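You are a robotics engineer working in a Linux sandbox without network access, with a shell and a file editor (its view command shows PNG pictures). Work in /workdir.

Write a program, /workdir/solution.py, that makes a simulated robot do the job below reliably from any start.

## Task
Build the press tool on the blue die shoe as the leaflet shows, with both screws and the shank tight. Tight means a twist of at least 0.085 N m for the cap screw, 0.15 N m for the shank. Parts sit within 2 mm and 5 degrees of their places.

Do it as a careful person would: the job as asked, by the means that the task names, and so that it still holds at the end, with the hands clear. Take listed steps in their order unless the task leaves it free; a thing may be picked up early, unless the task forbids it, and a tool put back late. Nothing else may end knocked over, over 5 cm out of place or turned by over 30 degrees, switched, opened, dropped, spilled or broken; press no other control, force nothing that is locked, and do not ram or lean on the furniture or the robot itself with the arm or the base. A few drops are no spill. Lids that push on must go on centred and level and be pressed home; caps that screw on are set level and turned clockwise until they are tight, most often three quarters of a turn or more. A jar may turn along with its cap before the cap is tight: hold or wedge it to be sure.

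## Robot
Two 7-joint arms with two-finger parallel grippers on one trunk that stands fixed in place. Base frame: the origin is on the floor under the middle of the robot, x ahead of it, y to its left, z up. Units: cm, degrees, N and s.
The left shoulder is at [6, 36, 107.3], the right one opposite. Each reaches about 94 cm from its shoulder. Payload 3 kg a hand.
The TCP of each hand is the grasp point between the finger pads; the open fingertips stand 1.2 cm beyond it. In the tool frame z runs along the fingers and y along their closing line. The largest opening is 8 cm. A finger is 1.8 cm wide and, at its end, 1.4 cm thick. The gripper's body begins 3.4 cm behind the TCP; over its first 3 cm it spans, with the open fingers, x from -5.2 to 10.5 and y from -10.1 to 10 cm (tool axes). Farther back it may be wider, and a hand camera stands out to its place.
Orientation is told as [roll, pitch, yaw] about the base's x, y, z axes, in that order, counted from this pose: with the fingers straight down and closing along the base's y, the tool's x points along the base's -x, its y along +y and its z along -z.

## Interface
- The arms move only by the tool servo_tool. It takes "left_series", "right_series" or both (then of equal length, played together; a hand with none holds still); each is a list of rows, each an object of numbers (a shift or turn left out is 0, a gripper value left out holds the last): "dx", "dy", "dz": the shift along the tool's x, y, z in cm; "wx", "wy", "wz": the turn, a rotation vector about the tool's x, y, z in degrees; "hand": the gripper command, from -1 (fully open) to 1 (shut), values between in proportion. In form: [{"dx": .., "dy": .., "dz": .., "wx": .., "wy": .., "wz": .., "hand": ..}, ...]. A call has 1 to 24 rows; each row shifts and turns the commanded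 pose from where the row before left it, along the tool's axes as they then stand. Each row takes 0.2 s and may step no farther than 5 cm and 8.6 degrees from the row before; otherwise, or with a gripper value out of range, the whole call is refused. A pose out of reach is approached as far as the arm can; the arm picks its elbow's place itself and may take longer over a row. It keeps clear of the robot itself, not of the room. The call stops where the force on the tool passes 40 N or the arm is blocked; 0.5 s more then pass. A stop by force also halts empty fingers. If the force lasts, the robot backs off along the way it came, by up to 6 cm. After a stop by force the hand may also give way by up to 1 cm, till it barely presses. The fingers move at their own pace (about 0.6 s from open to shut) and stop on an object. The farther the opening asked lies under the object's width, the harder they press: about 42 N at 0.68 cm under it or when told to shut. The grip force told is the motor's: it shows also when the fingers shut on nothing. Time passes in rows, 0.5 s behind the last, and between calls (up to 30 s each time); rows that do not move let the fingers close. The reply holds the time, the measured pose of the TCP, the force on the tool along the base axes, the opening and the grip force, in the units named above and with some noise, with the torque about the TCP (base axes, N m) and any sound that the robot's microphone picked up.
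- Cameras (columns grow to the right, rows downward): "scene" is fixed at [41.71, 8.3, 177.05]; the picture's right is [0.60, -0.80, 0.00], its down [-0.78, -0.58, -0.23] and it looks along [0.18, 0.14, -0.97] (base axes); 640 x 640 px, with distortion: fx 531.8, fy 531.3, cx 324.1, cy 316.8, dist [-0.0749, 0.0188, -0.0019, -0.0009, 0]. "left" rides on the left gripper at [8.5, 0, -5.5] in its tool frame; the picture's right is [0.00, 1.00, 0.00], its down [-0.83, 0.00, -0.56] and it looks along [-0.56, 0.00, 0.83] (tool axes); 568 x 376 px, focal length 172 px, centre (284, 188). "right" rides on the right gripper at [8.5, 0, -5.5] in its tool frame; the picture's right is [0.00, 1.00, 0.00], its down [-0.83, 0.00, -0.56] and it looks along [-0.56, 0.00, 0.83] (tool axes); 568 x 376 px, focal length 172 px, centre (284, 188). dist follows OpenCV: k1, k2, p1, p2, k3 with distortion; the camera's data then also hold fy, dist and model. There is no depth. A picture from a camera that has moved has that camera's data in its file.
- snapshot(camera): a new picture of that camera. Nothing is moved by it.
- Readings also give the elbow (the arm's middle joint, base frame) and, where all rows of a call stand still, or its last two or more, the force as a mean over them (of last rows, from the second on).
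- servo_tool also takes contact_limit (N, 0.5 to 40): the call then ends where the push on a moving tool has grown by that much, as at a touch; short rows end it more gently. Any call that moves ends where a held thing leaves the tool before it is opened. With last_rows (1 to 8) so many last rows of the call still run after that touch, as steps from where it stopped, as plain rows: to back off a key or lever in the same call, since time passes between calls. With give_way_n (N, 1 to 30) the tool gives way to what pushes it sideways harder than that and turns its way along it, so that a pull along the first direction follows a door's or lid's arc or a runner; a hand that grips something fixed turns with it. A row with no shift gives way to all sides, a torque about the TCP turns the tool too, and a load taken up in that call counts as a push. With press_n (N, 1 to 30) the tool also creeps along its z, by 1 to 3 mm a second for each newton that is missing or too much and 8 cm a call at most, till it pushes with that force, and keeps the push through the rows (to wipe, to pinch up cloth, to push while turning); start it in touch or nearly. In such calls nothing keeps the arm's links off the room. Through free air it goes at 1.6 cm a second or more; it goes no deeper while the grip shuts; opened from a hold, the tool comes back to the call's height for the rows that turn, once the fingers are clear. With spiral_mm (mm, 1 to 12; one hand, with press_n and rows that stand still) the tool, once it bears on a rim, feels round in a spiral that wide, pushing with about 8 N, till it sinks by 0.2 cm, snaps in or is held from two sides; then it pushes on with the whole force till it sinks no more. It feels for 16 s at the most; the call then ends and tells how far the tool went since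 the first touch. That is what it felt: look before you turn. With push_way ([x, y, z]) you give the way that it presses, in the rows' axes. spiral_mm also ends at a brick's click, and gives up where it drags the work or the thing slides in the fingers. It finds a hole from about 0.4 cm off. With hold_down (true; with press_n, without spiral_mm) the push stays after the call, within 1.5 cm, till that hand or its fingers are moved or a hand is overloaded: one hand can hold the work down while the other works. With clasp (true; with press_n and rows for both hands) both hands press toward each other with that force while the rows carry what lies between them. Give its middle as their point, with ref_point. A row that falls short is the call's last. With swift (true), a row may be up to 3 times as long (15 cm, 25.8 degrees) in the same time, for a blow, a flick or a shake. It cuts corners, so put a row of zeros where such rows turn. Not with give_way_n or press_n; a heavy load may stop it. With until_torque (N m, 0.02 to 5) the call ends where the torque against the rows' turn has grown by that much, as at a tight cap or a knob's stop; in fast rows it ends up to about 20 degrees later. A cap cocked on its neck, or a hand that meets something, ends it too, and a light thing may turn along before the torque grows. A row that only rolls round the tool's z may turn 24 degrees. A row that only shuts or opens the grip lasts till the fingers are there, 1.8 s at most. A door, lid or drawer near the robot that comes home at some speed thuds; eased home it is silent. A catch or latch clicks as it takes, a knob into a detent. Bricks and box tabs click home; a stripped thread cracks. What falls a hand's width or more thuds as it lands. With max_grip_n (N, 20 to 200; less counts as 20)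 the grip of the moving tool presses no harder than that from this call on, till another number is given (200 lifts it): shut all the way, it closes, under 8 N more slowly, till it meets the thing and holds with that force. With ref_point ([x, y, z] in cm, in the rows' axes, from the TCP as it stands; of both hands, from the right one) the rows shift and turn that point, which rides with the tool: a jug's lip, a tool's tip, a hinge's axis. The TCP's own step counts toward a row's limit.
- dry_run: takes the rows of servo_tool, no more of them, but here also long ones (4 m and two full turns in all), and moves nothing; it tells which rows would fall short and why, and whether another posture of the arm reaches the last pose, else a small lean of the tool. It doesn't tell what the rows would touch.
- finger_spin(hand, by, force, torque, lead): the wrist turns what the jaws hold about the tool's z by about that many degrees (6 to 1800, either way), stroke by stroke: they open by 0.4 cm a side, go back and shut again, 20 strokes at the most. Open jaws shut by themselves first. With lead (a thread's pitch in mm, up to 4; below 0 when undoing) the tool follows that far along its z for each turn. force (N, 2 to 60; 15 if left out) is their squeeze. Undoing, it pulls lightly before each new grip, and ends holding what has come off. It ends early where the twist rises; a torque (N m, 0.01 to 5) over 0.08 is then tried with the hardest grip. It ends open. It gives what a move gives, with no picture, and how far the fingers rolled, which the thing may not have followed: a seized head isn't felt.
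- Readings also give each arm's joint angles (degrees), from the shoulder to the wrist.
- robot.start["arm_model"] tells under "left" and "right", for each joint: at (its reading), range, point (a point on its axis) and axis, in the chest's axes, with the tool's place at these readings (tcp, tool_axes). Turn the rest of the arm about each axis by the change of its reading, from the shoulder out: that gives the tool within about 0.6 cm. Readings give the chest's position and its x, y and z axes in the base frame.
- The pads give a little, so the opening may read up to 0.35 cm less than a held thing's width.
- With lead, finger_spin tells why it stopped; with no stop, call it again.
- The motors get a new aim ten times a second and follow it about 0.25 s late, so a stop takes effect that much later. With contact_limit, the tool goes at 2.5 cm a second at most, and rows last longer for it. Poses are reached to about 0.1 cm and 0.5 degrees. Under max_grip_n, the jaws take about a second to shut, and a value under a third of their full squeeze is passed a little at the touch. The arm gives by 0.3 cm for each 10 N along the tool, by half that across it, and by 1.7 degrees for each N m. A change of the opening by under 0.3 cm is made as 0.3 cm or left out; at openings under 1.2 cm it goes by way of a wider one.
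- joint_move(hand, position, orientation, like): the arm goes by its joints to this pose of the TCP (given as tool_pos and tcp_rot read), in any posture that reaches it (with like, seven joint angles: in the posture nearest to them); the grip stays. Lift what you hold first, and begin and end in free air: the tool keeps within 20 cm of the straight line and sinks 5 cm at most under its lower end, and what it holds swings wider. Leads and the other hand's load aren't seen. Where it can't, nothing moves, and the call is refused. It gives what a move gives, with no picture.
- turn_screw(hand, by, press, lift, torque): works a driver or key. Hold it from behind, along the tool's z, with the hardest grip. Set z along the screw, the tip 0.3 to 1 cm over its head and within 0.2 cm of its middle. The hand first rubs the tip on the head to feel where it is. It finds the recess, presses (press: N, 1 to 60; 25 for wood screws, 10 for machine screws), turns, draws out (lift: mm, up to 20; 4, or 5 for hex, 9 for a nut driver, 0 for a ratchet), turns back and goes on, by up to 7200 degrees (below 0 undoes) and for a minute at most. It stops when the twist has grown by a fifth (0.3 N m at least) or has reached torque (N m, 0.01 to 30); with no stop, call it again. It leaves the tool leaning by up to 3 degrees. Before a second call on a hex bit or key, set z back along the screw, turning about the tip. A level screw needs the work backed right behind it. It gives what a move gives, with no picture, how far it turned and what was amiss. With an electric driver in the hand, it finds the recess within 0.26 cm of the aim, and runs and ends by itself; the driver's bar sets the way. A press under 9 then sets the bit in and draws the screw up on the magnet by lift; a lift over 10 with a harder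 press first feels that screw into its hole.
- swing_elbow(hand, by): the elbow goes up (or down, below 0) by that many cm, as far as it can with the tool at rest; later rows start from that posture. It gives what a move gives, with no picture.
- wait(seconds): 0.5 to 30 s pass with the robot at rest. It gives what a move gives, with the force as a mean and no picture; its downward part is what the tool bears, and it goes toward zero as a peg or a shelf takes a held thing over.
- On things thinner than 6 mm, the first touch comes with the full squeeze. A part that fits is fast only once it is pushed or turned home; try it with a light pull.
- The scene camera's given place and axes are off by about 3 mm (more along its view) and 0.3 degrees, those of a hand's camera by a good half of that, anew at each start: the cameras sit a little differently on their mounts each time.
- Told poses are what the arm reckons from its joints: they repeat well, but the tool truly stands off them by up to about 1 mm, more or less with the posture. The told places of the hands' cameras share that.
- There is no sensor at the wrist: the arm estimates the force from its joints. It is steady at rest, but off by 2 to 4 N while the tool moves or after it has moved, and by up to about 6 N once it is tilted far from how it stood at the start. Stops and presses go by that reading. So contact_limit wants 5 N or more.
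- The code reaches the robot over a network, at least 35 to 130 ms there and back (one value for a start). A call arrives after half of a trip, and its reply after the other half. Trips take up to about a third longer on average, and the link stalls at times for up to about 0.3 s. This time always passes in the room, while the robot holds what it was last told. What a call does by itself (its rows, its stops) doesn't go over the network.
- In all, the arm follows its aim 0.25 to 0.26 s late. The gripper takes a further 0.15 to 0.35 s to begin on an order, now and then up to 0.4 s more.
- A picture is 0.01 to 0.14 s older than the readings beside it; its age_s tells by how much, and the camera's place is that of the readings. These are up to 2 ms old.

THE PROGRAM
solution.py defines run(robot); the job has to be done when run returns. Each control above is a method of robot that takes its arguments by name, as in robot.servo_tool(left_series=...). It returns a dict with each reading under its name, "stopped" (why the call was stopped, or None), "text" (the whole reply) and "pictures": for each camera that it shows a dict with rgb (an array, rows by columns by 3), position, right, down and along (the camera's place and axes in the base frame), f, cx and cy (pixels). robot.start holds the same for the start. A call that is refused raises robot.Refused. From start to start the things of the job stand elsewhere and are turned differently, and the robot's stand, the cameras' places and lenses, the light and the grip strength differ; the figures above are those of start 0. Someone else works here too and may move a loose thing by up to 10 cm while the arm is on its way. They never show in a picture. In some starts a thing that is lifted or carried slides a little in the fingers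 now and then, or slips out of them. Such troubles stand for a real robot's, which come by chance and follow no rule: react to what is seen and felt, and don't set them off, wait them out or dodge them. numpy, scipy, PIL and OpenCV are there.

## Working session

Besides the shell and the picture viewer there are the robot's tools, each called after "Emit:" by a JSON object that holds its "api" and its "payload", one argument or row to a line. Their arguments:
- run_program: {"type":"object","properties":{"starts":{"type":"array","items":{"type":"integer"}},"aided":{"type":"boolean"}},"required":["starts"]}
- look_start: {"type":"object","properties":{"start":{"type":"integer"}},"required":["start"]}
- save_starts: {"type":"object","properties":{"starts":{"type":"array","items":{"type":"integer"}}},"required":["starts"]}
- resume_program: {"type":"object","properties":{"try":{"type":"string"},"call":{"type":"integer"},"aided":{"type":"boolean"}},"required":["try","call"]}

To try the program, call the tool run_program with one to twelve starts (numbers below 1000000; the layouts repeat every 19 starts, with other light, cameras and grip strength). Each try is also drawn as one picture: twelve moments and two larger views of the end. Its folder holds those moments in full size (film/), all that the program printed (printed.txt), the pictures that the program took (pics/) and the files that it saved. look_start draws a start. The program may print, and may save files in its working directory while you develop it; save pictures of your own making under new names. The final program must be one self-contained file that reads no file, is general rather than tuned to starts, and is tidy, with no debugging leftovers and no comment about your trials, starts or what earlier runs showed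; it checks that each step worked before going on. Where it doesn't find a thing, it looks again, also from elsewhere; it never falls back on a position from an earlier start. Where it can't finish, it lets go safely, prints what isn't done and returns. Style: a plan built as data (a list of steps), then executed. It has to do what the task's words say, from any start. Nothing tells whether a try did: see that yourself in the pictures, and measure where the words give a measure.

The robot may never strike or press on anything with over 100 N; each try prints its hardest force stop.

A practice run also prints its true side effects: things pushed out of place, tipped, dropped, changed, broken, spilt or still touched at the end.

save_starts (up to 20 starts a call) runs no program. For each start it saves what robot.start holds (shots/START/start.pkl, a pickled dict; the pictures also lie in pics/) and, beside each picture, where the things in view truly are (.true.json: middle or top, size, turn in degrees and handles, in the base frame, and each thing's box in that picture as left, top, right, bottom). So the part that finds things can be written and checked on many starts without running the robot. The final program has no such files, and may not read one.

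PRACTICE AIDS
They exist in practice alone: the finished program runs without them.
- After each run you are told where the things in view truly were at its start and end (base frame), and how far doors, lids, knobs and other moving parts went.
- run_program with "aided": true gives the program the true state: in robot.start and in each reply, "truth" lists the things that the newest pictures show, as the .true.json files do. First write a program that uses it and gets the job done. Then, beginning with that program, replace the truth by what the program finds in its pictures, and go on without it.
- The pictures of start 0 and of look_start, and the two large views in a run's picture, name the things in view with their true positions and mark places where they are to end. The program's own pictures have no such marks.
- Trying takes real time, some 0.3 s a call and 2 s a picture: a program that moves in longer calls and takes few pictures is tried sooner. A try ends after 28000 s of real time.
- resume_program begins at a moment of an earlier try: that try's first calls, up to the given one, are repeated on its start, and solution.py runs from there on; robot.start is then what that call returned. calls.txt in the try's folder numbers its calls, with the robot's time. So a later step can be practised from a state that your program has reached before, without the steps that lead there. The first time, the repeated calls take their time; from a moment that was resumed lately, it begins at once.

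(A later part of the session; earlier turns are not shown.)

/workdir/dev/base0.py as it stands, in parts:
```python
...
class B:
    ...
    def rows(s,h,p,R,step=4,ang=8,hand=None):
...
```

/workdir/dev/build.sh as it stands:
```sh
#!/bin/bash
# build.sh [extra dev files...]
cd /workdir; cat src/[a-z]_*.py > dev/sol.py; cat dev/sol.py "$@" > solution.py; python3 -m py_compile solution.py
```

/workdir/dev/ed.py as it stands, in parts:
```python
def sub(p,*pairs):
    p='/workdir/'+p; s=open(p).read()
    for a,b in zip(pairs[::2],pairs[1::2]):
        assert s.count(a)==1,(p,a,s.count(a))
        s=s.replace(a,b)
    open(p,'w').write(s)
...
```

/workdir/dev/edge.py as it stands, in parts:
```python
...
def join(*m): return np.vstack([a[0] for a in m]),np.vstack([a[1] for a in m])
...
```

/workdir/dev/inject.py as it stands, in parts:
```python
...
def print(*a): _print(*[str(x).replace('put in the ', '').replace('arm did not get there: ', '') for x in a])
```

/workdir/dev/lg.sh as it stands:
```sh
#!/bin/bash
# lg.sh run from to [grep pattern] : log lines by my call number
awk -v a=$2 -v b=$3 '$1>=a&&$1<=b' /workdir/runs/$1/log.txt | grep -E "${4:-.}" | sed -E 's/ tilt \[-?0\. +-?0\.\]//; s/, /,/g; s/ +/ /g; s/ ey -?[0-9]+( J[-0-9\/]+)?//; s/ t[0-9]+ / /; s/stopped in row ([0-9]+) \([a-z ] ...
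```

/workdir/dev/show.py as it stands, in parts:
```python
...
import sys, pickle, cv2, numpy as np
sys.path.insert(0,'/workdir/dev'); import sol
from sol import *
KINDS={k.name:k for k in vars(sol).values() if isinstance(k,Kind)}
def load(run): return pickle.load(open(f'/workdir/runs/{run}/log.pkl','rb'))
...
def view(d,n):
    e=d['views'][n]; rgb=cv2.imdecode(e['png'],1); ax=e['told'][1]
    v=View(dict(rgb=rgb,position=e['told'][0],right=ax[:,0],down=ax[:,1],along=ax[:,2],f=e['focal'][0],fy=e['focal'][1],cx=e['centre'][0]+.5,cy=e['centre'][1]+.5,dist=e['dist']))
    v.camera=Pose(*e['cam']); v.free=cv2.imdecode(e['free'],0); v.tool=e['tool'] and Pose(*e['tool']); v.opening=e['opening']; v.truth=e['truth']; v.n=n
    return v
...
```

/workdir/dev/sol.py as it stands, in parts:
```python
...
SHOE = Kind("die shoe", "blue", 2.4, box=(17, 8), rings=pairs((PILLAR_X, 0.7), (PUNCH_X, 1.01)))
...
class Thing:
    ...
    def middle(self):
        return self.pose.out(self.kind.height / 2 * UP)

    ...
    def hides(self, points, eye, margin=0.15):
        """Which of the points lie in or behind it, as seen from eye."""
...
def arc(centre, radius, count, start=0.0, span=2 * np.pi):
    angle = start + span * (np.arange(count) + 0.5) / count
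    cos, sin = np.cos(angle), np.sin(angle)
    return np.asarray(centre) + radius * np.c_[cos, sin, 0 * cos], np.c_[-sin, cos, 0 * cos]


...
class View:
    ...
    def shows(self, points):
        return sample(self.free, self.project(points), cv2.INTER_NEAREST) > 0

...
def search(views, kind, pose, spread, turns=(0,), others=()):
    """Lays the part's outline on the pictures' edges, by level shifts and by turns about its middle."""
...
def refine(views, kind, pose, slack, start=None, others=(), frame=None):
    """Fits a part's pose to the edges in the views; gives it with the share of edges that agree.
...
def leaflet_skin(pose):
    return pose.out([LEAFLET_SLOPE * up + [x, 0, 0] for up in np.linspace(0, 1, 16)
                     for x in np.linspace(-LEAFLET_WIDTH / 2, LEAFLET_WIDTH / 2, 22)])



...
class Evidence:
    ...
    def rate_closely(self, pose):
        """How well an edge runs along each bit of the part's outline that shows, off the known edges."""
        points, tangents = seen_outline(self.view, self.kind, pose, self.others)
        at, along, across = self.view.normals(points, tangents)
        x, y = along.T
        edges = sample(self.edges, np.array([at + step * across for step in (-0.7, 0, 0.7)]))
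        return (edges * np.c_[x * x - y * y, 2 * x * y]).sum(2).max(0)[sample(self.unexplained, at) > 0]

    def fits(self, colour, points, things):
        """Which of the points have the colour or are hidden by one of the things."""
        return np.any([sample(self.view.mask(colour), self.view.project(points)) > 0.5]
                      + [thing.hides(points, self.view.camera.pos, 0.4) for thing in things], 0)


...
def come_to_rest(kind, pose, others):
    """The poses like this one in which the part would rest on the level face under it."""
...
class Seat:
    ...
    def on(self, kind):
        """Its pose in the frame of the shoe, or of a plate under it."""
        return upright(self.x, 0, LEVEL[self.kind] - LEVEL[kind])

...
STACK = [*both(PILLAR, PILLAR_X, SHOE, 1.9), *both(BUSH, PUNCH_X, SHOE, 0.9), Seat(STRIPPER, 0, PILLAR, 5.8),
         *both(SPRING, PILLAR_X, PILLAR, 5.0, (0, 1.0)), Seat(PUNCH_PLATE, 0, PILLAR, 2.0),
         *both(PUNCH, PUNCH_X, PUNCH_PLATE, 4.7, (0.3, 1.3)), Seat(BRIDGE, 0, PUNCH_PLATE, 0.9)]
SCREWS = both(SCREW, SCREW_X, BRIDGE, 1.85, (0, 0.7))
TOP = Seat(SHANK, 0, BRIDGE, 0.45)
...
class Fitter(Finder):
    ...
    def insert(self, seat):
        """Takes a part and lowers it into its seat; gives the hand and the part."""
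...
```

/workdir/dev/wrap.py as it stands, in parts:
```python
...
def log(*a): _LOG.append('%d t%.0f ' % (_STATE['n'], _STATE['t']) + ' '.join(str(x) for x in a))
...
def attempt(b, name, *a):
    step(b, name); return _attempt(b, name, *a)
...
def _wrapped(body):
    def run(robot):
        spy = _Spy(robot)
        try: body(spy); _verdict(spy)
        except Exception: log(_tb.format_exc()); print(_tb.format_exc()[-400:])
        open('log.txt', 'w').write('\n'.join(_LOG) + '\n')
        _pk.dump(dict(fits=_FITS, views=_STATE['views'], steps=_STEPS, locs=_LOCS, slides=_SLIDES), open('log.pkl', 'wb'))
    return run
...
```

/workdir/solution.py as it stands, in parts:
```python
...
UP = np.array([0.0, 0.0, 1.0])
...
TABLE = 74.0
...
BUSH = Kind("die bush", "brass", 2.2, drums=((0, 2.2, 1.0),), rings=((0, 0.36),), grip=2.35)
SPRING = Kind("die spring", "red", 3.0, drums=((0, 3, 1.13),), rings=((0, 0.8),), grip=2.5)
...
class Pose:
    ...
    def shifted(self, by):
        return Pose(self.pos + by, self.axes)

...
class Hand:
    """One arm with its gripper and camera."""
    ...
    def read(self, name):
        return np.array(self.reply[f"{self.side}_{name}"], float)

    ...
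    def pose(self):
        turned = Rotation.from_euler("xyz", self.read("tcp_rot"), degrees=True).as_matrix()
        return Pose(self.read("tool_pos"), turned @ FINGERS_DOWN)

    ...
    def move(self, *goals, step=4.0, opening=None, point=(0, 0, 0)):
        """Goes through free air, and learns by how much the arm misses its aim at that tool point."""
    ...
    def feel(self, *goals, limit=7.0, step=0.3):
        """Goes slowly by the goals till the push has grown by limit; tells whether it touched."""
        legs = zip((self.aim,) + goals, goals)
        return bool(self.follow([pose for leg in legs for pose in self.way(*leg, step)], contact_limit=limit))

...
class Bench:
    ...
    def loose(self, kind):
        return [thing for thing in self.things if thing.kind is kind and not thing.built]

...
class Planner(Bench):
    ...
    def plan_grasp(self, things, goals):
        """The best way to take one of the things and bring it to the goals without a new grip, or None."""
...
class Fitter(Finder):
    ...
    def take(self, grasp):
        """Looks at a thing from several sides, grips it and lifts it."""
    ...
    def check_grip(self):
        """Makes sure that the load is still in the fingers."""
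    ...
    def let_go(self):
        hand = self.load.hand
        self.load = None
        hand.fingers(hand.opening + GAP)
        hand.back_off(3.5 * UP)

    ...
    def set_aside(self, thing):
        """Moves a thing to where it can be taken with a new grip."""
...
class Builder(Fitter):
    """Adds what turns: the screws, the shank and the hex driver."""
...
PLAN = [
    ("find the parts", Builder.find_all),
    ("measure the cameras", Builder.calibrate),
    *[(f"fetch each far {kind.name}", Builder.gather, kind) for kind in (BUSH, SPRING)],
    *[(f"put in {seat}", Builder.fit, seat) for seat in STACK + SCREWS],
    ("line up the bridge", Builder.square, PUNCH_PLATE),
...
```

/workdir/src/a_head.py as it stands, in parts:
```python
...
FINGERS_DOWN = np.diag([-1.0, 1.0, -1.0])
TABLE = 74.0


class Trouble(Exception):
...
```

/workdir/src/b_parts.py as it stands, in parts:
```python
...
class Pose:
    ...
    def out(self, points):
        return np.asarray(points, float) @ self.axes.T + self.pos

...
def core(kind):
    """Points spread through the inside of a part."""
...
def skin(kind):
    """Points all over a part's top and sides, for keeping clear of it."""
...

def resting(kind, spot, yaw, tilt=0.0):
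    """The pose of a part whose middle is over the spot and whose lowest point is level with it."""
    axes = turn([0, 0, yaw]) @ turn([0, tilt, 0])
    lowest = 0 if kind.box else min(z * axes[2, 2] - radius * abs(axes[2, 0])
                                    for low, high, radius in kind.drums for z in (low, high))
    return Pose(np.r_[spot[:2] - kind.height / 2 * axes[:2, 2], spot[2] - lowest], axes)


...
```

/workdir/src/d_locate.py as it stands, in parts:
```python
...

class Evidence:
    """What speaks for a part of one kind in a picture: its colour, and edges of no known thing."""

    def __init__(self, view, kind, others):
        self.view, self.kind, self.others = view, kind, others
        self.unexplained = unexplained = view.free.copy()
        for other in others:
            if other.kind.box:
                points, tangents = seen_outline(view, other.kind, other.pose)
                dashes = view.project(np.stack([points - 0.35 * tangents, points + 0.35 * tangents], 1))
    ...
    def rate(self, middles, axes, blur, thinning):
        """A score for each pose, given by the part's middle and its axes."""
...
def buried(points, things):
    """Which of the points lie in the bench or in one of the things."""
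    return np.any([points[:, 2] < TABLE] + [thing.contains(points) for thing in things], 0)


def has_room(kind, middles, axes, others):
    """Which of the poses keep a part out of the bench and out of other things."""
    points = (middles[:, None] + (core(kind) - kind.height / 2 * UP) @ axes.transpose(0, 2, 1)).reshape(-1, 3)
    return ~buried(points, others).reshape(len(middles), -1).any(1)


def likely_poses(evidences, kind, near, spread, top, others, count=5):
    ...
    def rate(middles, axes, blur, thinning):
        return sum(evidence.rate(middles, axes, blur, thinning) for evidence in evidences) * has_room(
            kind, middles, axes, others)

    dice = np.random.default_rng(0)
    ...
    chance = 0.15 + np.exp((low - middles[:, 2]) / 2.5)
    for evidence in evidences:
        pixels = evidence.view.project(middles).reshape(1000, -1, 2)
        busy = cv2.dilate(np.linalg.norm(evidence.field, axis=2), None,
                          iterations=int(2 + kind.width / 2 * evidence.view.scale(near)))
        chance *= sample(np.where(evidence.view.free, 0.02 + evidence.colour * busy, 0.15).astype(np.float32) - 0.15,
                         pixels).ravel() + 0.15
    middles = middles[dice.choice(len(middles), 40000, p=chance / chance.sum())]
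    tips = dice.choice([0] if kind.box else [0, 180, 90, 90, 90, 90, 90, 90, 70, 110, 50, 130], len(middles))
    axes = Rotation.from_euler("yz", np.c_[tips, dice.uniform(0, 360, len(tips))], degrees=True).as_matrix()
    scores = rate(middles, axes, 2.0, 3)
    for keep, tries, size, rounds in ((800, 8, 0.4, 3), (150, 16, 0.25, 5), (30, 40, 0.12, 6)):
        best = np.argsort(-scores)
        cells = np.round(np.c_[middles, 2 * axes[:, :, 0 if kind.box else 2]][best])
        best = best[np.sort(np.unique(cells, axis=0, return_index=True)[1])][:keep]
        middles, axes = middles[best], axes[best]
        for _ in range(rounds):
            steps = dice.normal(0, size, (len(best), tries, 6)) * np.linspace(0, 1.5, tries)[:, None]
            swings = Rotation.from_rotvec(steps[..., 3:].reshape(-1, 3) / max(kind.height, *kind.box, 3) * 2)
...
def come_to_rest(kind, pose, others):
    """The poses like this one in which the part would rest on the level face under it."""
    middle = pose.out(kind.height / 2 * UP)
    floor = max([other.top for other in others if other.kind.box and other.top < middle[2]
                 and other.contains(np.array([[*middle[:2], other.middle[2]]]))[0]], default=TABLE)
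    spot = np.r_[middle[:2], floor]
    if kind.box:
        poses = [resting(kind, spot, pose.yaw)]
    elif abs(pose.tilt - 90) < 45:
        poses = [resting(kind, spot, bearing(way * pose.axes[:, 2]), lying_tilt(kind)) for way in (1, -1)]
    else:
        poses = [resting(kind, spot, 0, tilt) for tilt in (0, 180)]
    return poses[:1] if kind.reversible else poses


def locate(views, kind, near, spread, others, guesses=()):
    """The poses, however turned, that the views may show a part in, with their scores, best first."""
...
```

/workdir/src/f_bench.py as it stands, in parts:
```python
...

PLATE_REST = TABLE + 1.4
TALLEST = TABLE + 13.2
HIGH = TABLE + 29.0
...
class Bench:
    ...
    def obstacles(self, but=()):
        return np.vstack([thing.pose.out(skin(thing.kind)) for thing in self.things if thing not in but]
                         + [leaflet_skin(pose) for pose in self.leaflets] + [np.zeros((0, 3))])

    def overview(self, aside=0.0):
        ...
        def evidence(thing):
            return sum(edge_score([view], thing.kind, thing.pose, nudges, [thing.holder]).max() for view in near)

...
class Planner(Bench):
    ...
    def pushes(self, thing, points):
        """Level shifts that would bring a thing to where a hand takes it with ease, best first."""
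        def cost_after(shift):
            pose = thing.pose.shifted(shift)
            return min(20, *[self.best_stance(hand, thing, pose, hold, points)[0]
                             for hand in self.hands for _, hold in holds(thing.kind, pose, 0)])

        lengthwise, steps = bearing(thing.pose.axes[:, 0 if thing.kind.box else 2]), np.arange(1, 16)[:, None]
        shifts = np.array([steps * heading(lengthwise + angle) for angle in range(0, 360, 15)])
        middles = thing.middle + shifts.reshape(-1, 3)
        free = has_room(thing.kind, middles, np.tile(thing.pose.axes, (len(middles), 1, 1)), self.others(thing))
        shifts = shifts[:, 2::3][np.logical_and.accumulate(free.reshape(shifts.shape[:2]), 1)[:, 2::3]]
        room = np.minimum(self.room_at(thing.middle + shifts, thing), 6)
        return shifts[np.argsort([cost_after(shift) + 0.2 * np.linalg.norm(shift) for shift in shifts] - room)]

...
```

```bash
cd /workdir && python3 - <<'E'
import glob,re,collections
N=collections.Counter(); rows=[]
for f in sorted(glob.glob('runs/0[12]*_start*/log.txt')):
    r=f.split('/')[1]
    if int(r[:3])<16: continue
    kind=None; W=[]
    for l in open(f):
        m=re.search(r'PLAN (.*?) (left|right) cost.*?lean (-?\d+)',l)
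        if m: kind=m.group(1); lean=m.group(3)
        m=re.search(r' w ([\d.]+) ([\d.]+)',l)
        if 'fingers<take' in l and m: g=float(m.group(2)); N[kind,g>34]+=1; W=[]
        if m: W.append(m.group(1))
        if 'PRINT' in l and ('left the tool' in l or 'not in the fingers' in l): rows.append((kind,g,r,l.split()[0],lean,' '.join(W[:9])))
for x in sorted(rows): print(*x)
print(sorted(N.items()))
E
```

```text
cap screw 23.1 023_start19 550 -0 0.85 0.85 0.0
die bush 20.2 029_start56 173 8 1.91 1.91 0.0
die bush 23.0 019_start14 32 -34 1.9 1.9 0.0
die bush 23.1 026_start28 133 -0 1.89 0.0 0.8 0.8
die bush 23.3 022_start19 141 -0 1.9 0.0 0.8 0.8
die bush 23.7 019_start10 31 20 1.9 0.0
die bush 25.0 023_start32 254 -0 1.93 1.93 1.93 1.93 1.93 0.0
die bush 31.0 026_start29 60 20 1.88 1.88 1.88 1.88 0.0
die bush 33.8 029_start53 238 -0 1.87 0.0 0.81 0.81
die bush 39.7 027_start39 170 -0 1.9 1.9 0.0
die bush 41.0 026_start35 127 -0 1.86 0.0 0.81 0.81
die bush 42.5 018_start1 67 -0 1.89 1.89 0.0
die spring 19.9 023_start22 290 -0 2.27 2.27 2.27 0.0
die spring 33.7 029_start53 453 -0 2.21 2.21 0.0
die spring 37.9 028_start109 368 -0 2.24 2.24 2.24 0.0
die spring 40.1 027_start39 347 -0 2.2 2.2 2.2 0.0
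die spring 42.0 029_start44 343 -0 2.22 2.22 2.22 0.0
die spring 43.3 029_start40 601 8 2.24 2.24 2.24 2.24 0.0
die spring 43.6 029_start40 520 -0 2.22 2.16 0.0
die spring 44.1 029_start40 481 -0 2.2 2.2 0.0
punch 15.0 022_start22 450 -0 0.0 0.8 0.8
punch 45.3 028_start101 466 -0 1.09 1.09 1.09 0.0
punch plate 22.2 028_start108 415 -0 4.0 0.0 0.81 0.81
punch plate 31.0 019_start13 178 -0 4.0 4.0 0.0
punch plate 41.1 028_start105 375 -0 4.0 4.0 0.0
shank 37.8 028_start109 901 -0 2.43 2.43 0.0
shank 42.5 029_start44 913 -0 2.42 2.42 0.0
stripper plate 20.1 023_start22 182 8 4.0 4.0 0.0
[(('cap screw', False), 49), (('cap screw', True), 47), (('clamp bridge', False), 29), (('clamp bridge', True), 26), (('die bush', False), 85), (('die bush', True), 73), (('die spring', False), 76), (('die spring', True), 72), (('guide pillar', False), 74), (('guide pillar', True), 69), (('hex driver', False), 24), (('hex driver', True), 27), (('punch', False), 64), (('punch', True), 51), (('punch plate', False), 34), (('punch plate', True), 41), (('shank', False), 24), (('shank', True), 24), (('stripper plate', False), 37), (('stripper plate', True), 37)]
```

```bash
cd /workdir && cat > dev/exp_grip.py <<'E'

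# ===== practice only: how well do bushes and springs stay in a full and in a lighter grip =====
def _body(robot):
    b = Builder(robot)
    for s in PLAN[:2]: attempt(b, *s)
    _follow = Hand.follow; mode = {'n': 200}; res = {}
    def follow(s, poses, opening=None, **o):
        if opening == 0: o['max_grip_n'] = mode['n']; poses = poses * 3 if len(poses) == 2 else poses
        return _follow(s, poses, opening, **o)
    Hand.follow = follow
    def cycle(b, kind, key):
        if b.load: b.set_aside(b.load.thing); return
        things = [t for t in b.loose(kind) if abs(t.pose.tilt - 90) > 80]
        g = things and b.plan_grasp(things, [])
        if not g: return
        place = g.thing.pose; r = res.setdefault(key, [0, 0]); r[0] += 1
        b.take(g); h = g.hand; low = h.aim
        for _ in range(2):
            h.move(low.shifted(18 * UP)); h.move(low.shifted(0.5 * UP))
        b.check_grip(); r[1] += 1
        h.feel(low.shifted(-2.6 * UP)); b.let_go(); g.thing.doubt = 0; g.thing.pose = Pose(np.r_[g.thing.pose.pos[:2], TABLE]); g.thing.handled = False
    for k in range(48):
        kind = (SPRING, SPRING, BUSH)[k // 2 % 3]; mode['n'] = (200, 22)[k % 2]
        attempt(b, '%s %d' % (kind.name[4:], mode['n']), cycle, kind, (kind.name, mode['n']))
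    print(res)
_verdict = lambda r: 0
run = _wrapped(_body)
_print = print
def print(*a): _print(*[str(x)[:24] + str(x)[24:][-22:] if isinstance(x, str) else x for x in a])
E
dev/build.sh dev/wrap.py dev/exp_grip.py; python3 -c "import ast;ast.parse(open('solution.py').read())"
```

```text
(no output)
```

Emit:
{"api": "run_program", "payload": {
  "starts": [40,44,35],
  "aided": true
}}

```text
start 40: the program ran to its end; ended at 2634 s after 1594 calls; force stops 0; side effects: none; picture: runs/030_start40/film.png
truly, at the start (base frame, cm): guide pillar middle [73.9, 20.8, 79.3], turned -84.0 degrees; die bush middle [82.3, 20.9, 75.1], turned -146.0 degrees; die spring middle [84.7, -5.3, 75.5], turned -151.0 degrees; punch middle [74.4, 16.3, 77.3], turned -84.0 degrees; guide pillar middle [69.2, 20.3, 79.3], turned -84.0 degrees; die bush middle [62.9, -7.8, 75.1], turned -120.0 degrees; die spring middle [84.7, -20.7, 75.5], turned 178.0 degrees; punch middle [69.6, 15.8, 77.3], turned -84.0 degrees; stripper plate middle [59.1, -36.8, 75.8], turned -84.0 degrees; punch plate middle [66.3, -36.1, 76.0], turned -84.0 degrees; clamp bridge middle [73.4, -35.3, 76.3], turned -84.0 degrees; cap screw middle [74.8, 12.4, 76.7], turned -84.0 degrees; cap screw middle [70.1, 11.9, 76.7], turned -84.0 degrees; shank middle [73.0, 7.1, 77.6], turned -84.0 degrees; wooden rest middle [66.3, -36.1, 74.7], turned -84.0 degrees; hex driver middle [84.8, -43.1, 80.9], turned -53.0 degrees
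truly, at the end (base frame, cm): guide pillar middle [73.9, 20.8, 79.3], turned -84.0 degrees; die bush middle [82.3, 20.9, 75.1], turned -146.0 degrees; die spring middle [81.5, -6.2, 75.2], turned 113.0 degrees; punch middle [74.4, 16.3, 77.3], turned -84.0 degrees; guide pillar middle [69.2, 20.3, 79.3], turned -84.0 degrees; die bush middle [62.9, -7.2, 75.1], turned -114.0 degrees; die spring middle [82.0, -19.3, 75.2], turned 87.0 degrees; punch middle [69.6, 15.8, 77.3], turned -84.0 degrees; stripper plate middle [59.1, -36.8, 75.8], turned -84.0 degrees; punch plate middle [66.3, -36.1, 76.0], turned -84.0 degrees; clamp bridge middle [73.4, -35.3, 76.3], turned -84.0 degrees; cap screw middle [74.8, 12.4, 76.7], turned -84.0 degrees; cap screw middle [70.1, 11.9, 76.7], turned -84.0 degrees; shank middle [73.0, 7.1, 77.6], turned -84.0 degrees; white tool block middle [72.3, 13.1, 75.3], turned -84.0 degrees; wooden rest middle [66.3, -36.1, 74.7], turned -84.0 degrees
60 spring 200: the right arld thing left the tool
220 bush 22: the right arm dld thing left the tool
352 spring 22: the right armld thing left the tool
432 bush 22: the right arm dld thing left the tool
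542 spring 200: the right arld thing left the tool
677 spring 200: the right arld thing left the tool
745 spring 22: the right armld thing left the tool
831 spring 22: the right armld thing left the tool
871 spring 22: the right armld thing left the tool
913 spring 22: the right armld thing left the tool
1487 spring 22: the right armld thing left the tool
1528 spring 22: the right armld thing left the tool
1594 {('die spring', 200): [18, 15], ('die spring', 22): [21, 14], ('die bush', 200): [8, 8], ('die bush', 22): [10, 8]}

start 44: the program ran to its end; ended at 2290 s after 1320 calls; force stops 0; side effects: none; picture: runs/030_start44/film.png
truly, at the start (base frame, cm): guide pillar middle [54.3, 24.7, 79.3], turned -89.0 degrees; die bush middle [69.7, -3.1, 75.1], turned -24.0 degrees; die spring middle [55.5, 4.1, 75.5], turned -103.0 degrees; punch middle [54.4, 20.2, 77.3], turned -89.0 degrees; guide pillar middle [49.5, 24.6, 79.3], turned -89.0 degrees; die bush middle [72.3, -15.1, 75.1], turned 129.0 degrees; die spring middle [67.3, 24.3, 75.5], turned 25.0 degrees; punch middle [49.6, 20.1, 77.3], turned -89.0 degrees; stripper plate middle [48.2, -33.1, 75.8], turned -108.0 degrees; punch plate middle [55.1, -35.4, 76.0], turned -108.0 degrees; clamp bridge middle [61.9, -37.7, 76.3], turned -108.0 degrees; cap screw middle [54.5, 16.2, 76.7], turned -89.0 degrees; cap screw middle [49.7, 16.1, 76.7], turned -89.0 degrees; shank middle [52.2, 11.1, 77.6], turned -89.0 degrees; white tool block middle [52.0, 17.1, 75.3], turned -89.0 degrees; hex driver middle [74.8, -33.0, 80.9], turned -111.0 degrees
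truly, at the end (base frame, cm): guide pillar middle [54.3, 24.7, 79.3], turned -89.0 degrees; die bush middle [69.9, -3.1, 75.1], turned -24.0 degrees; die spring middle [55.2, 4.0, 75.5], turned -105.0 degrees; punch middle [54.4, 20.2, 77.3], turned -89.0 degrees; guide pillar middle [49.5, 24.6, 79.3], turned -89.0 degrees; die bush middle [72.3, -15.1, 75.1], turned 129.0 degrees; die spring middle [67.3, 24.3, 75.5], turned 25.0 degrees; punch middle [49.6, 20.1, 77.3], turned -89.0 degrees; stripper plate middle [48.2, -33.1, 75.8], turned -108.0 degrees; punch plate middle [55.1, -35.4, 76.0], turned -108.0 degrees; clamp bridge middle [61.9, -37.7, 76.3], turned -108.0 degrees; cap screw middle [54.5, 16.2, 76.7], turned -89.0 degrees; cap screw middle [49.7, 16.1, 76.7], turned -89.0 degrees; shank middle [52.2, 11.1, 77.6], turned -89.0 degrees; white tool block middle [52.0, 17.1, 75.3], turned -89.0 degrees; leaflet middle [94.1, -17.2, 87.3], turned -83.0 degrees
314 bush 22: the right arm dld thing left the tool
424 spring 200: the left armld thing left the tool
885 spring 200: the left armld thing left the tool
972 bush 200: the right arm ld thing left the tool
1320 {('die spring', 200): [18, 16], ('die spring', 22): [16, 16], ('die bush', 200): [9, 8], ('die bush', 22): [9, 8]}

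start 35: the program ran to its end; ended at 2610 s after 1507 calls; force stops 0; side effects: none; picture: runs/030_start35/film.png
truly, at the start (base frame, cm): guide pillar middle [66.2, 32.6, 79.3], turned -93.0 degrees; die bush middle [80.7, 8.7, 75.1], turned -176.0 degrees; die spring middle [82.4, 13.4, 75.5], turned 145.0 degrees; punch middle [66.0, 28.1, 77.3], turned -93.0 degrees; guide pillar middle [61.4, 32.8, 79.3], turned -93.0 degrees; die bush middle [57.0, 10.6, 75.1], turned -156.0 degrees; die spring middle [74.3, 30.4, 75.5], turned 111.0 degrees; punch middle [61.2, 28.3, 77.3], turned -93.0 degrees; stripper plate middle [61.7, -21.8, 75.8], turned -77.0 degrees; punch plate middle [68.7, -20.2, 76.0], turned -77.0 degrees; clamp bridge middle [75.7, -18.7, 76.3], turned -77.0 degrees; cap screw middle [65.8, 24.1, 76.7], turned -93.0 degrees; cap screw middle [61.0, 24.3, 76.7], turned -93.0 degrees; shank middle [63.2, 19.2, 77.6], turned -93.0 degrees; wooden rest middle [68.7, -20.2, 74.7], turned -77.0 degrees; hex driver middle [87.6, -28.4, 80.9], turned -82.0 degrees
truly, at the end (base frame, cm): guide pillar middle [66.2, 32.6, 79.3], turned -93.0 degrees; die bush middle [80.7, 8.7, 75.1], turned -176.0 degrees; die spring middle [82.4, 13.4, 75.5], turned 145.0 degrees; punch middle [66.0, 28.1, 77.3], turned -93.0 degrees; guide pillar middle [61.4, 32.8, 79.3], turned -93.0 degrees; die bush middle [57.9, 11.2, 75.1], turned -154.0 degrees; die spring middle [75.2, 31.0, 75.5], turned 125.0 degrees; punch middle [61.2, 28.3, 77.3], turned -93.0 degrees; stripper plate middle [61.7, -21.8, 75.8], turned -77.0 degrees; punch plate middle [68.7, -20.2, 76.0], turned -77.0 degrees; clamp bridge middle [75.7, -18.7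, 76.3], turned -77.0 degrees; cap screw middle [65.8, 24.1, 76.7], turned -93.0 degrees; cap screw middle [61.0, 24.3, 76.7], turned -93.0 degrees; shank middle [63.2, 19.2, 77.6], turned -93.0 degrees; white tool block middle [63.4, 25.2, 75.3], turned -93.0 degrees; wooden rest middle [68.7, -20.2, 74.7], turned -77.0 degrees
174 bush 22: the left arm dild thing left the tool
309 spring 22: the left arm ld thing left the tool
634 spring 22: the left arm ld thing left the tool
793 spring 200: the left armld thing left the tool
1111 spring 200: the left armld thing left the tool
1151 spring 200: the left armld thing left the tool
1284 spring 200: the left armld thing left the tool
1371 spring 200: the left armld thing left the tool
1425 spring 22: the left arm ld thing left the tool
1507 {('die spring', 200): [21, 16], ('die spring', 22): [19, 16], ('die bush', 200): [8, 8], ('die bush', 22): [9, 8]}
```

```bash
cd /workdir && python3 - <<'E'
import glob,re,collections
for f in sorted(glob.glob('runs/030_start*/log.txt')):
    W=[]
    for l in open(f):
        m=re.search(r'PLAN die (.*?) (left|right) cost.*?lean (-?\d+)',l)
        if m: kind=m.group(1); lean=m.group(3)
        m=re.search(r', ([\d.]+)\] \[.* w ([\d.]+) ([\d.]+)',l)
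        if 'fingers<take' in l and m: g=float(m.group(3)); W=[]
        if m: W.append(m.group(2)); z=m.group(1)
        if 'PRINT' in l and 'left the tool' in l: print(f[14:16],kind,g,'lean',lean,'z',z,' '.join(W[:9]),'thud'*('thud' in last))
        last=l
E
grep -h SLID runs/02[3689]_*/log.txt | cut -c1-110 | awk '{$1="";$2="";print}' | sed 's/TRUE.*//' | head -40
```

```text
35 bush 19.5 lean -0 z 88.17 1.91 1.91 0.0 
35 spring 19.4 lean -0 z 86.05 2.28 2.28 2.28 1.45 thud
35 spring 20.4 lean -0 z 82.39 2.25 2.25 2.25 1.24 thud
35 spring 40.9 lean -0 z 79.51 2.21 2.21 2.21 0.0 
35 spring 40.9 lean -0 z 80.73 2.19 2.19 2.19 2.19 2.19 0.0 
35 spring 40.8 lean -0 z 82.85 2.19 2.19 2.19 0.0 thud
35 spring 41.0 lean -0 z 97.01 2.19 2.19 2.19 2.19 0.0 thud
35 spring 40.9 lean -0 z 79.43 2.19 2.19 2.19 2.19 2.19 0.0 
35 spring 20.1 lean -0 z 79.44 2.23 2.23 2.23 1.7 
40 spring 43.9 lean 8 z 82.17 2.24 2.24 2.24 0.0 thud
40 bush 20.9 lean -0 z 80.12 1.89 1.98 0.44 
40 spring 21.7 lean 8 z 79.64 2.27 2.27 2.27 2.27 2.27 1.76 
40 bush 22.1 lean -0 z 89.26 1.89 1.89 1.89 1.89 0.0 
40 spring 44.2 lean 8 z 90.24 2.2 2.2 0.0 
40 spring 44.0 lean 8 z 97.23 2.2 2.2 0.0 thud
40 spring 21.4 lean 27 z 87.18 2.27 2.27 2.27 2.27 2.27 1.78 thud
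40 spring 21.6 lean 27 z 92.18 2.2 2.2 0.0 
40 spring 21.7 lean -20 z 91.31 2.24 2.24 0.0 
40 spring 20.5 lean 27 z 83.29 2.22 2.22 2.22 2.22 2.22 0.97 thud
40 spring 21.6 lean -20 z 81.35 2.2 2.2 2.2 0.9 thud
40 spring 22.5 lean -20 z 93.11 2.2 2.2 0.0 
44 bush 20.2 lean -0 z 90.27 1.91 1.91 1.91 1.91 0.27 
44 spring 42.0 lean -0 z 96.32 2.18 2.18 2.18 2.18 0.0 thud
44 spring 41.9 lean -0 z 97.01 2.18 2.18 2.18 2.18 0.0 thud
44 bush 41.7 lean -0 z 95.98 1.91 1.91 1.91 1.91 0.0 thud
  SLID guide pillar [-0.65 -0. 0.77] [-0. -5. -0.] 
  SLID stripper plate [0.07 0. 0.3 ] [ 0. 2. -0.]
  SLID die spring [-0.39 0. 0.38] [ 0. -9. -0.] 
  SLID punch plate [0.03 0. 0.51] [ 0. 2. -0.] 
  SLID guide pillar [-0.26 -0. -0. ] [ 0. -2. -0.] 
  SLID guide pillar [-0.5 -0. 0.72] [-0. -5. 0.] 
  SLID punch plate [0.03 0. 0.41] [-0. 2. -0.] 
  SLID guide pillar [0. 0. 1.9] [0. 0. 0.] 
  SLID die spring [0.18 0. 0.36] [0. 0. 0.]
  SLID die spring [0. 0. 1.6] [0. 0. 0.]
  SLID punch plate [0.03 0. 0.51] [-0. 2. 0.]
  SLID stripper plate [ 0.03 -0. 0.41] [-0. 2. 0.]
  SLID punch plate [0. 0. 0.8] [0. 0. 0.]
  SLID punch plate [ 0.03 -0. 0.71] [ 0. 2. -0.]
  SLID guide pillar [ 0. -0. 2.3] [0. 0. 0.]
  SLID punch plate [-0.15 0. 0.1 ] [0. 0. 0.] 
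  SLID clamp bridge [-0.3 -0. 0.6] [0. 0. 0.] 
  SLID stripper plate [0.03 0. 0.51] [ 0. 2. -0.] 
  SLID punch plate [3.86 0. 1.87] [ 0. 24. 0.] 
  SLID hex driver [-0.05 0. -0.19] [0. 0. 0.] 
  SLID stripper plate [ 0.03 -0. 0.61] [-0. 2. 0.] 
  SLID punch [-0.56 -0. -0.03] [ 0. -5. 0.] 
```

```bash
cd /workdir && python3 dev/show.py 029_start53 /tmp/a.png 3 2 134,40,434,300 677 680 683 029_start56:595 029_start56:598 029_start56:601; W=150 dev/lg.sh 029_start49 210 356 'PRINT|LOCATE|short'
```

```text
213 PRINT stripper plate: the right DROP
225 LOCATE stripper plate [219,222,225] spread 16.0 score 0.33 [47.9 -5.24 85.21] tilt 29 TRUE err [-12.4 1.06 9.31] y-34.0 t61
236 LOCATE stripper plate [230,233,236] spread 3.0 score 0.15 [43.22 -6.43 74.4 ] tilt 0 TRUE err [-17.08 -0.13 -1.5 ] y-34.0 t61
246 LOCATE stripper plate [240,243,246] spread 3.0 score 0.25 [ 49.04 -13.11 85.12] tilt 7 TRUE err [-11.26 -6.81 9.22] y-34.0 t61
256 LOCATE stripper plate [250,253,256] spread 3.0 score 0.18 [62.54 -1.93 84.68] tilt 17 TRUE err [2.24 4.37 8.78] y-34.0 t61
266 LOCATE stripper plate [260,263,266] spread 34 score 0.28 [28.46 25.76 82.2 ] tilt 35 TRUE err [-31.84 32.06 6.3 ] y-34.0 t61
269 PRINT stripper plate: the left it fell short
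282 LOCATE stripper plate [276,279,282] spread 16.0 score 0.41 [48.42 -2.25 85.51] tilt 29 TRUE err [-11.88 4.05 9.61] y-34.0 t61
293 LOCATE stripper plate [287,290,293] spread 3.0 score 0.13 [43.22 -2.29 74.4 ] tilt 0 TRUE err [-17.08 4.01 -1.5 ] y-34.0 t61
302 LOCATE stripper plate [296,299,302] spread 3.0 score 0.16 [43.24 -6.66 74.4 ] tilt 0 TRUE err [-17.06 -0.36 -1.5 ] y-34.0 t61
312 LOCATE stripper plate [306,309,312] spread 3.0 score 0.26 [ 48.92 -12.78 85.04] tilt 6 TRUE err [-11.38 -6.48 9.14] y-34.0 t61
322 LOCATE stripper plate [316,319,322] spread 34 score 0.25 [66.07 1.98 78.1 ] tilt 0 TRUE err [5.77 8.28 2.2 ] y-34.0 t61
331 LOCATE stripper plate [325,328,331] spread 3.0 score 0.15 [64.19 0.92 76.8 ] tilt 0 TRUE err [3.89 7.22 0.9 ] y-34.0 t61
340 LOCATE stripper plate [334,337,340] spread 3.0 score 0.06 [40.53 -4.04 74.4 ] tilt 0 TRUE err [-19.77 2.26 -1.5 ] y-34.0 t61
354 LOCATE stripper plate [348,351,354] spread 3.0 score -0.09 [37.5 25.7 74.4] tilt 0 TRUE err [-22.8 32. -1.5] y-34.0 t61
354 PRINT stripper plate: the stripper plate is nowhere to be seen
```

View /tmp/a.png

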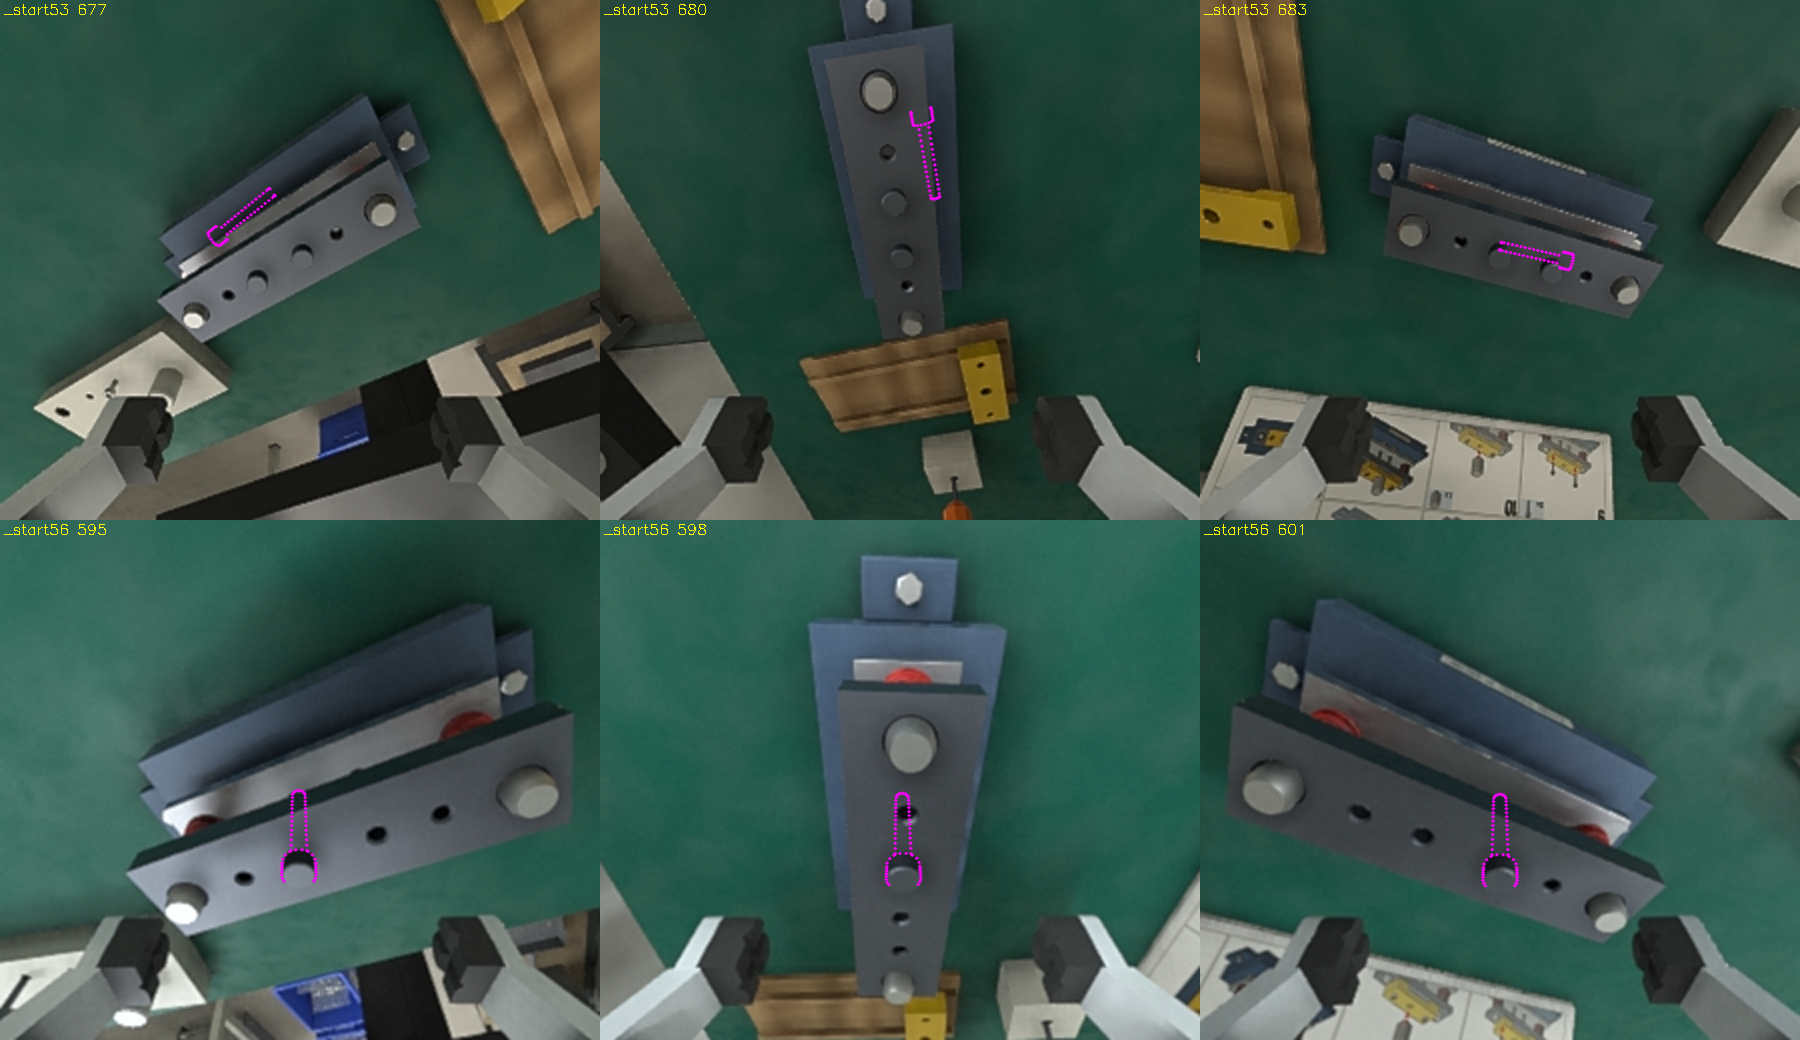

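```bash
cd /workdir && cp -r src bak/src_029 && python3 - <<'E'
import sys; sys.path.insert(0,'/workdir/dev')
from ed import *
sub('src/d_locate.py','''def has_room(kind, middles, axes, others):
    """Which of the poses keep a part out of the bench and out of other things."""
    points = (middles[:, None] + (core(kind) - kind.height / 2 * UP) @ axes.transpose(0, 2, 1)).reshape(-1, 3)
    return ~buried(points, others).reshape(len(middles), -1).any(1)
''','''def possible(kind, middles, axes, others):
    """Which of the poses have a part neither inside other things nor hanging in the air."""
    points = (middles[:, None] + (core(kind) - kind.height / 2 * UP) @ axes.transpose(0, 2, 1)).reshape(-1, 3)
    near = min(kind.height, kind.width) / 2 + 0.7
    borne = (points[:, 2] < PLATE_REST + near) | (KDTree(skins(others)).query(points, distance_upper_bound=near)[0] < near)
    return borne.reshape(len(middles), -1).any(1) & ~buried(points, others).reshape(len(middles), -1).any(1)
''','''        return sum(evidence.rate(middles, axes, blur, thinning) for evidence in evidences) * has_room(
            kind, middles, axes, others)
''','''        scores, some = np.zeros(len(middles)), possible(kind, middles, axes, others)
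        scores[some] = sum(evidence.rate(middles[some], axes[some], blur, thinning) for evidence in evidences)
        return scores
''','''    tips = dice.choice([0] if kind.box else [0, 180, 90, 90, 90, 90, 90, 90, 70, 110, 50, 130], len(middles))
    axes = Rotation.from_euler("yz", np.c_[tips, dice.uniform(0, 360, len(tips))], degrees=True).as_matrix()
''','''    tips = dice.choice(BOX_TIPS if kind.box else ROD_TIPS, len(middles))
    axes = Rotation.from_euler("xyz", np.c_[tips, dice.uniform(0, 360, len(tips))], degrees=True).as_matrix()
''','''class Evidence:
''','''# Turns about a part's x and y with which the search begins; the likelier ones stand more than once.
BOX_TIPS = [(0, 0)] * 4 + [(0, 12), (0, 25), (35, 0), (65, 0)]
ROD_TIPS = [(0, 90)] * 6 + [(0, tip) for tip in (0, 50, 70, 110, 130, 180)]


class Evidence:
''','''        poses = [resting(kind, spot, 0, tilt) for tilt in (0, 180)]
''','''        poses = [resting(kind, spot, 0, 0 if kind.reversible else 180)]
''')
sub('src/f_bench.py','''PLATE_REST = TABLE + 1.4
''','','''free = has_room(''','''free = possible(''','''        return np.vstack([thing.pose.out(skin(thing.kind)) for thing in self.things if thing not in but]
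                         + [leaflet_skin(pose) for pose in self.leaflets] + [np.zeros((0, 3))])
''','''        return np.vstack([skins(thing for thing in self.things if thing not in but), *map(leaflet_skin, self.leaflets)])
''')
sub('src/a_head.py','''TABLE = 74.0
''','''TABLE = 74.0
PLATE_REST = TABLE + 1.4
''')
sub('src/b_parts.py','''def resting(''','''def skins(things):
    return np.vstack([np.zeros((0, 3))] + [thing.pose.out(skin(thing.kind)) for thing in things])


def resting(''')
E
dev/build.sh dev/wrap.py; cat > dev/c_feat.py <<'E'
# caches the free candidates of every logged search
import os; os.environ['OMP_NUM_THREADS']=os.environ['OPENBLAS_NUM_THREADS']='1'
import sys, glob, time; sys.path.insert(0,'/workdir/dev')
from show import *
from multiprocessing import Pool
cv2.setNumThreads(1)
def job(r):
    d=load(r); out={}; lp=sol.likely_poses
    for L in d.get('locs',[])[:45]:
        def spy(*a,**k): P=lp(*a,**k,count=8); out[L['n'][-1]]=[(p.pos,p.axes) for p in P]; return P[:1]
        sol.likely_poses=spy
        locate([view(d,n) for n in L['n']],KINDS[L['kind']],L['near'],L['spread'],things(L['others']))
    sol.likely_poses=lp; pickle.dump(out,open(f'/tmp/cand_{r}.pkl','wb')); return r,len(out)
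if __name__=='__main__':
    t=time.time(); runs=[os.path.basename(r) for r in sorted(glob.glob('/workdir/runs/02[3679]_*'))]
    print(sum(n for _,n in Pool(2).map(job,runs,1)),time.time()-t)
E
python3 dev/c_feat.py
```

```text
419 352.47485995292664
```

```bash
cd /workdir && cat > dev/c_feat2.py <<'E'
import os; os.environ['OMP_NUM_THREADS']=os.environ['OPENBLAS_NUM_THREADS']='1'
import sys, glob, time; sys.path.insert(0,'/workdir/dev')
from show import *
from multiprocessing import Pool
cv2.setNumThreads(1)
def job(r):
    d=load(r); C=pickle.load(open(f'/tmp/cand_{r}.pkl','rb')); R=[]
    for L in d.get('locs',[])[:45]:
        views=[view(d,n) for n in L['n']]; kind=KINDS[L['kind']]; near=L['near']; spread=L['spread']; allo=things(L['others'])
        others=[o for o in allo if np.abs(o.pose.pos-near)[:2].max()<spread+14]; E=[Evidence(v,kind,others) for v in views]
        T=[t for n,v in d['views'].items() if -12<n-L['n'][1]<14 for t in v['truth'] if t['name'].endswith(kind.name) and all(o.kind is not kind or np.linalg.norm(o.middle-t['centre'])>1 for o in allo)]
        free=[refine(views,kind,Pose(*p),(.3,.3,.3,4,4,4),others=others)[0] for p in C[L['n'][-1]]]
        G=[Pose(*g) for g in L['guesses']]+[allo[0].pose@s.on(SHOE) for s in STACK+SCREWS+[TOP] if s.kind is kind and r<'029']
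        cands=[('free',i,p) for i,p in enumerate(free)]+[('rest',i,q) for i,p in enumerate(free) for q in come_to_rest(kind,p,others)]+[('guess',i,g) for i,g in enumerate(G) if np.abs(g.pos-near)[:2].max()<spread]
        F=[]
        for how,i,pose in cands:
            if how!='free': pose=refine(views,kind,pose,(.2,.2,0,0,0,5*bool(kind.box or pose.tilt)),others=others)[0]
            th=Thing(kind,pose); around=arc((*th.middle[:2],TABLE),max(kind.height,kind.width,*kind.box)/2+1,24)[0]; P=pose.out(core(kind))
            F.append(dict(how=how,i=i,mid=th.middle,tilt=pose.tilt,edges=[e.rate_closely(pose) for e in E],
              col=np.array([e.fits(kind.colour,P,[]) for e in E]),vis=np.array([e.view.shows(P)&~np.any([o.hides(P,e.view.camera.pos,0.15) for o in others]+[P[:,0]<0],0) for e in E]),
              colany=np.any([e.fits(kind.colour,P,others) for e in E],0),bench=np.any([e.fits('green',around,others+[th]) for e in E],0).mean(),
              sunk=np.mean(buried(pose.out(skin(kind))+.15*UP,others))*(pose.tilt>12),poss=possible(kind,th.middle[None],pose.axes[None],others)[0],
              err=min([np.linalg.norm(th.middle-t['centre']) for t in T],default=99)))
        R.append(dict(run=r,n=L['n'][-1],kind=kind.name,spread=spread,F=F,there=any(np.abs(near-t['centre'])[:2].max()<spread for t in T),T=T[:1]))
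    return R
if __name__=='__main__':
    t=time.time(); runs=[os.path.basename(r) for r in sorted(glob.glob('/workdir/runs/02[3679]_*'))]
    pickle.dump(sum(Pool(2).map(job,runs,1),[]),open('/tmp/feat.pkl','wb')); print(time.time()-t)
E
python3 dev/c_feat2.py; cat > dev/t_feat.py <<'E'
import pickle,numpy as np,sys
np.set_printoptions(precision=1,suppress=True)
R=pickle.load(open('/tmp/feat.pkl','rb'))
def mk(wany=.4,wvis=0,cr=.06,cg=.15,k=5,most=5,wmin=0,tol=0):
    def sc(f):
        if f['how']!='guess' and f['i']>=most: return -9
        e=np.concatenate(f['edges']); per=[x.mean() for x in f['edges'] if len(x)>=8]
        s=e.sum()/(len(e)+k); s=(1-wmin)*s+wmin*min(per+[s])
        return dict(free=0,rest=cr,guess=cg)[f['how']]+s-wany*np.mean(~f['colany'])-wvis*max((f['vis']&~f['col']).sum()/(f['vis'].sum()+1)-tol,0)-.4*(1-f['bench'])-min(2*f['sunk'],.2)
    return sc
def ev(sc,v=0):
    out=[]
    for name,S in (('close',[r for r in R if r['spread']<5]),('wide',[r for r in R if r['spread']>5])):
        tp=[];fp=[];miss=0
        for r in S:
            b=max(r['F'],key=sc)
            if b['err']<.8: tp.append(sc(b))
            elif b['err']>2.2: fp.append(sc(b))
            miss+=r['there'] and b['err']>=.8
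            t=max([f for f in r['F'] if f['err']<.8],key=sc,default=None)
            if v and ((r['there'] and (b['err']>=.8 or (name=='close' and sc(b)<v))) or (name=='close' and b['err']>2.2 and sc(b)>v-.08)): print('  ',r['run'][2:].replace('start',''),r['n'],r['kind'][-6:],r['spread'],'%.2f'%sc(b),b['how'],b['mid'],'t%.0f e%.1f'%(b['tilt'],b['err']),'true',t and '%.2f %s'%(sc(t),t['how']),r['there'] and r['T'][0]['tilt'])
        out.append('%s tp %d q5,20 %.2f %.2f miss %d fp top %s'%(name,len(tp),*np.percentile(tp,[5,20]),miss,' '.join('%.2f'%x for x in np.sort(fp)[::-1][[0,2,5,10,20]])))
    return ' | '.join(out)
if __name__=='__main__':
  for k in ({},dict(most=8),dict(wany=0,wvis=.4),dict(wany=.2,wvis=.25),dict(wany=0,wvis=.6,tol=.35),dict(wany=0,wvis=.6,tol=.35,cg=.22),dict(wany=0,wvis=.6,tol=.35,wmin=.4),dict(wany=0,wvis=.6,tol=.35,cr=.12)): print(k,ev(mk(**k)))
E
python3 dev/t_feat.py
```

```text
206.02040314674377
{} close tp 148 q5,20 0.61 0.74 miss 13 fp top 0.90 0.88 0.86 0.79 0.65 | wide tp 75 q5,20 0.58 0.74 miss 24 fp top 0.89 0.87 0.77 0.58 0.43
{'most': 8} close tp 148 q5,20 0.61 0.74 miss 13 fp top 0.90 0.88 0.86 0.79 0.65 | wide tp 75 q5,20 0.58 0.75 miss 24 fp top 0.89 0.87 0.77 0.58 0.43
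{'wany': 0, 'wvis': 0.4} close tp 156 q5,20 0.48 0.69 miss 6 fp top 0.90 0.88 0.86 0.79 0.63 | wide tp 80 q5,20 0.48 0.68 miss 19 fp top 0.89 0.87 0.77 0.54 0.39
{'wany': 0.2, 'wvis': 0.25} close tp 154 q5,20 0.55 0.71 miss 7 fp top 0.90 0.88 0.86 0.78 0.64 | wide tp 79 q5,20 0.50 0.68 miss 20 fp top 0.89 0.87 0.77 0.54 0.41
{'wany': 0, 'wvis': 0.6, 'tol': 0.35} close tp 158 q5,20 0.48 0.69 miss 4 fp top 0.95 0.90 0.87 0.82 0.70 | wide tp 77 q5,20 0.50 0.69 miss 22 fp top 0.93 0.87 0.77 0.54 0.41
{'wany': 0, 'wvis': 0.6, 'tol': 0.35, 'cg': 0.22} close tp 158 q5,20 0.54 0.73 miss 4 fp top 0.97 0.95 0.94 0.86 0.70 | wide tp 82 q5,20 0.50 0.67 miss 17 fp top 0.94 0.92 0.84 0.51 0.33
{'wany': 0, 'wvis': 0.6, 'tol': 0.35, 'wmin': 0.4} close tp 157 q5,20 0.47 0.68 miss 5 fp top 0.95 0.88 0.82 0.79 0.68 | wide tp 77 q5,20 0.50 0.66 miss 22 fp top 0.93 0.87 0.74 0.55 0.38
{'wany': 0, 'wvis': 0.6, 'tol': 0.35, 'cr': 0.12} close tp 151 q5,20 0.59 0.78 miss 11 fp top 1.01 0.92 0.88 0.82 0.76 | wide tp 78 q5,20 0.50 0.74 miss 21 fp top 0.99 0.89 0.77 0.55 0.41
```

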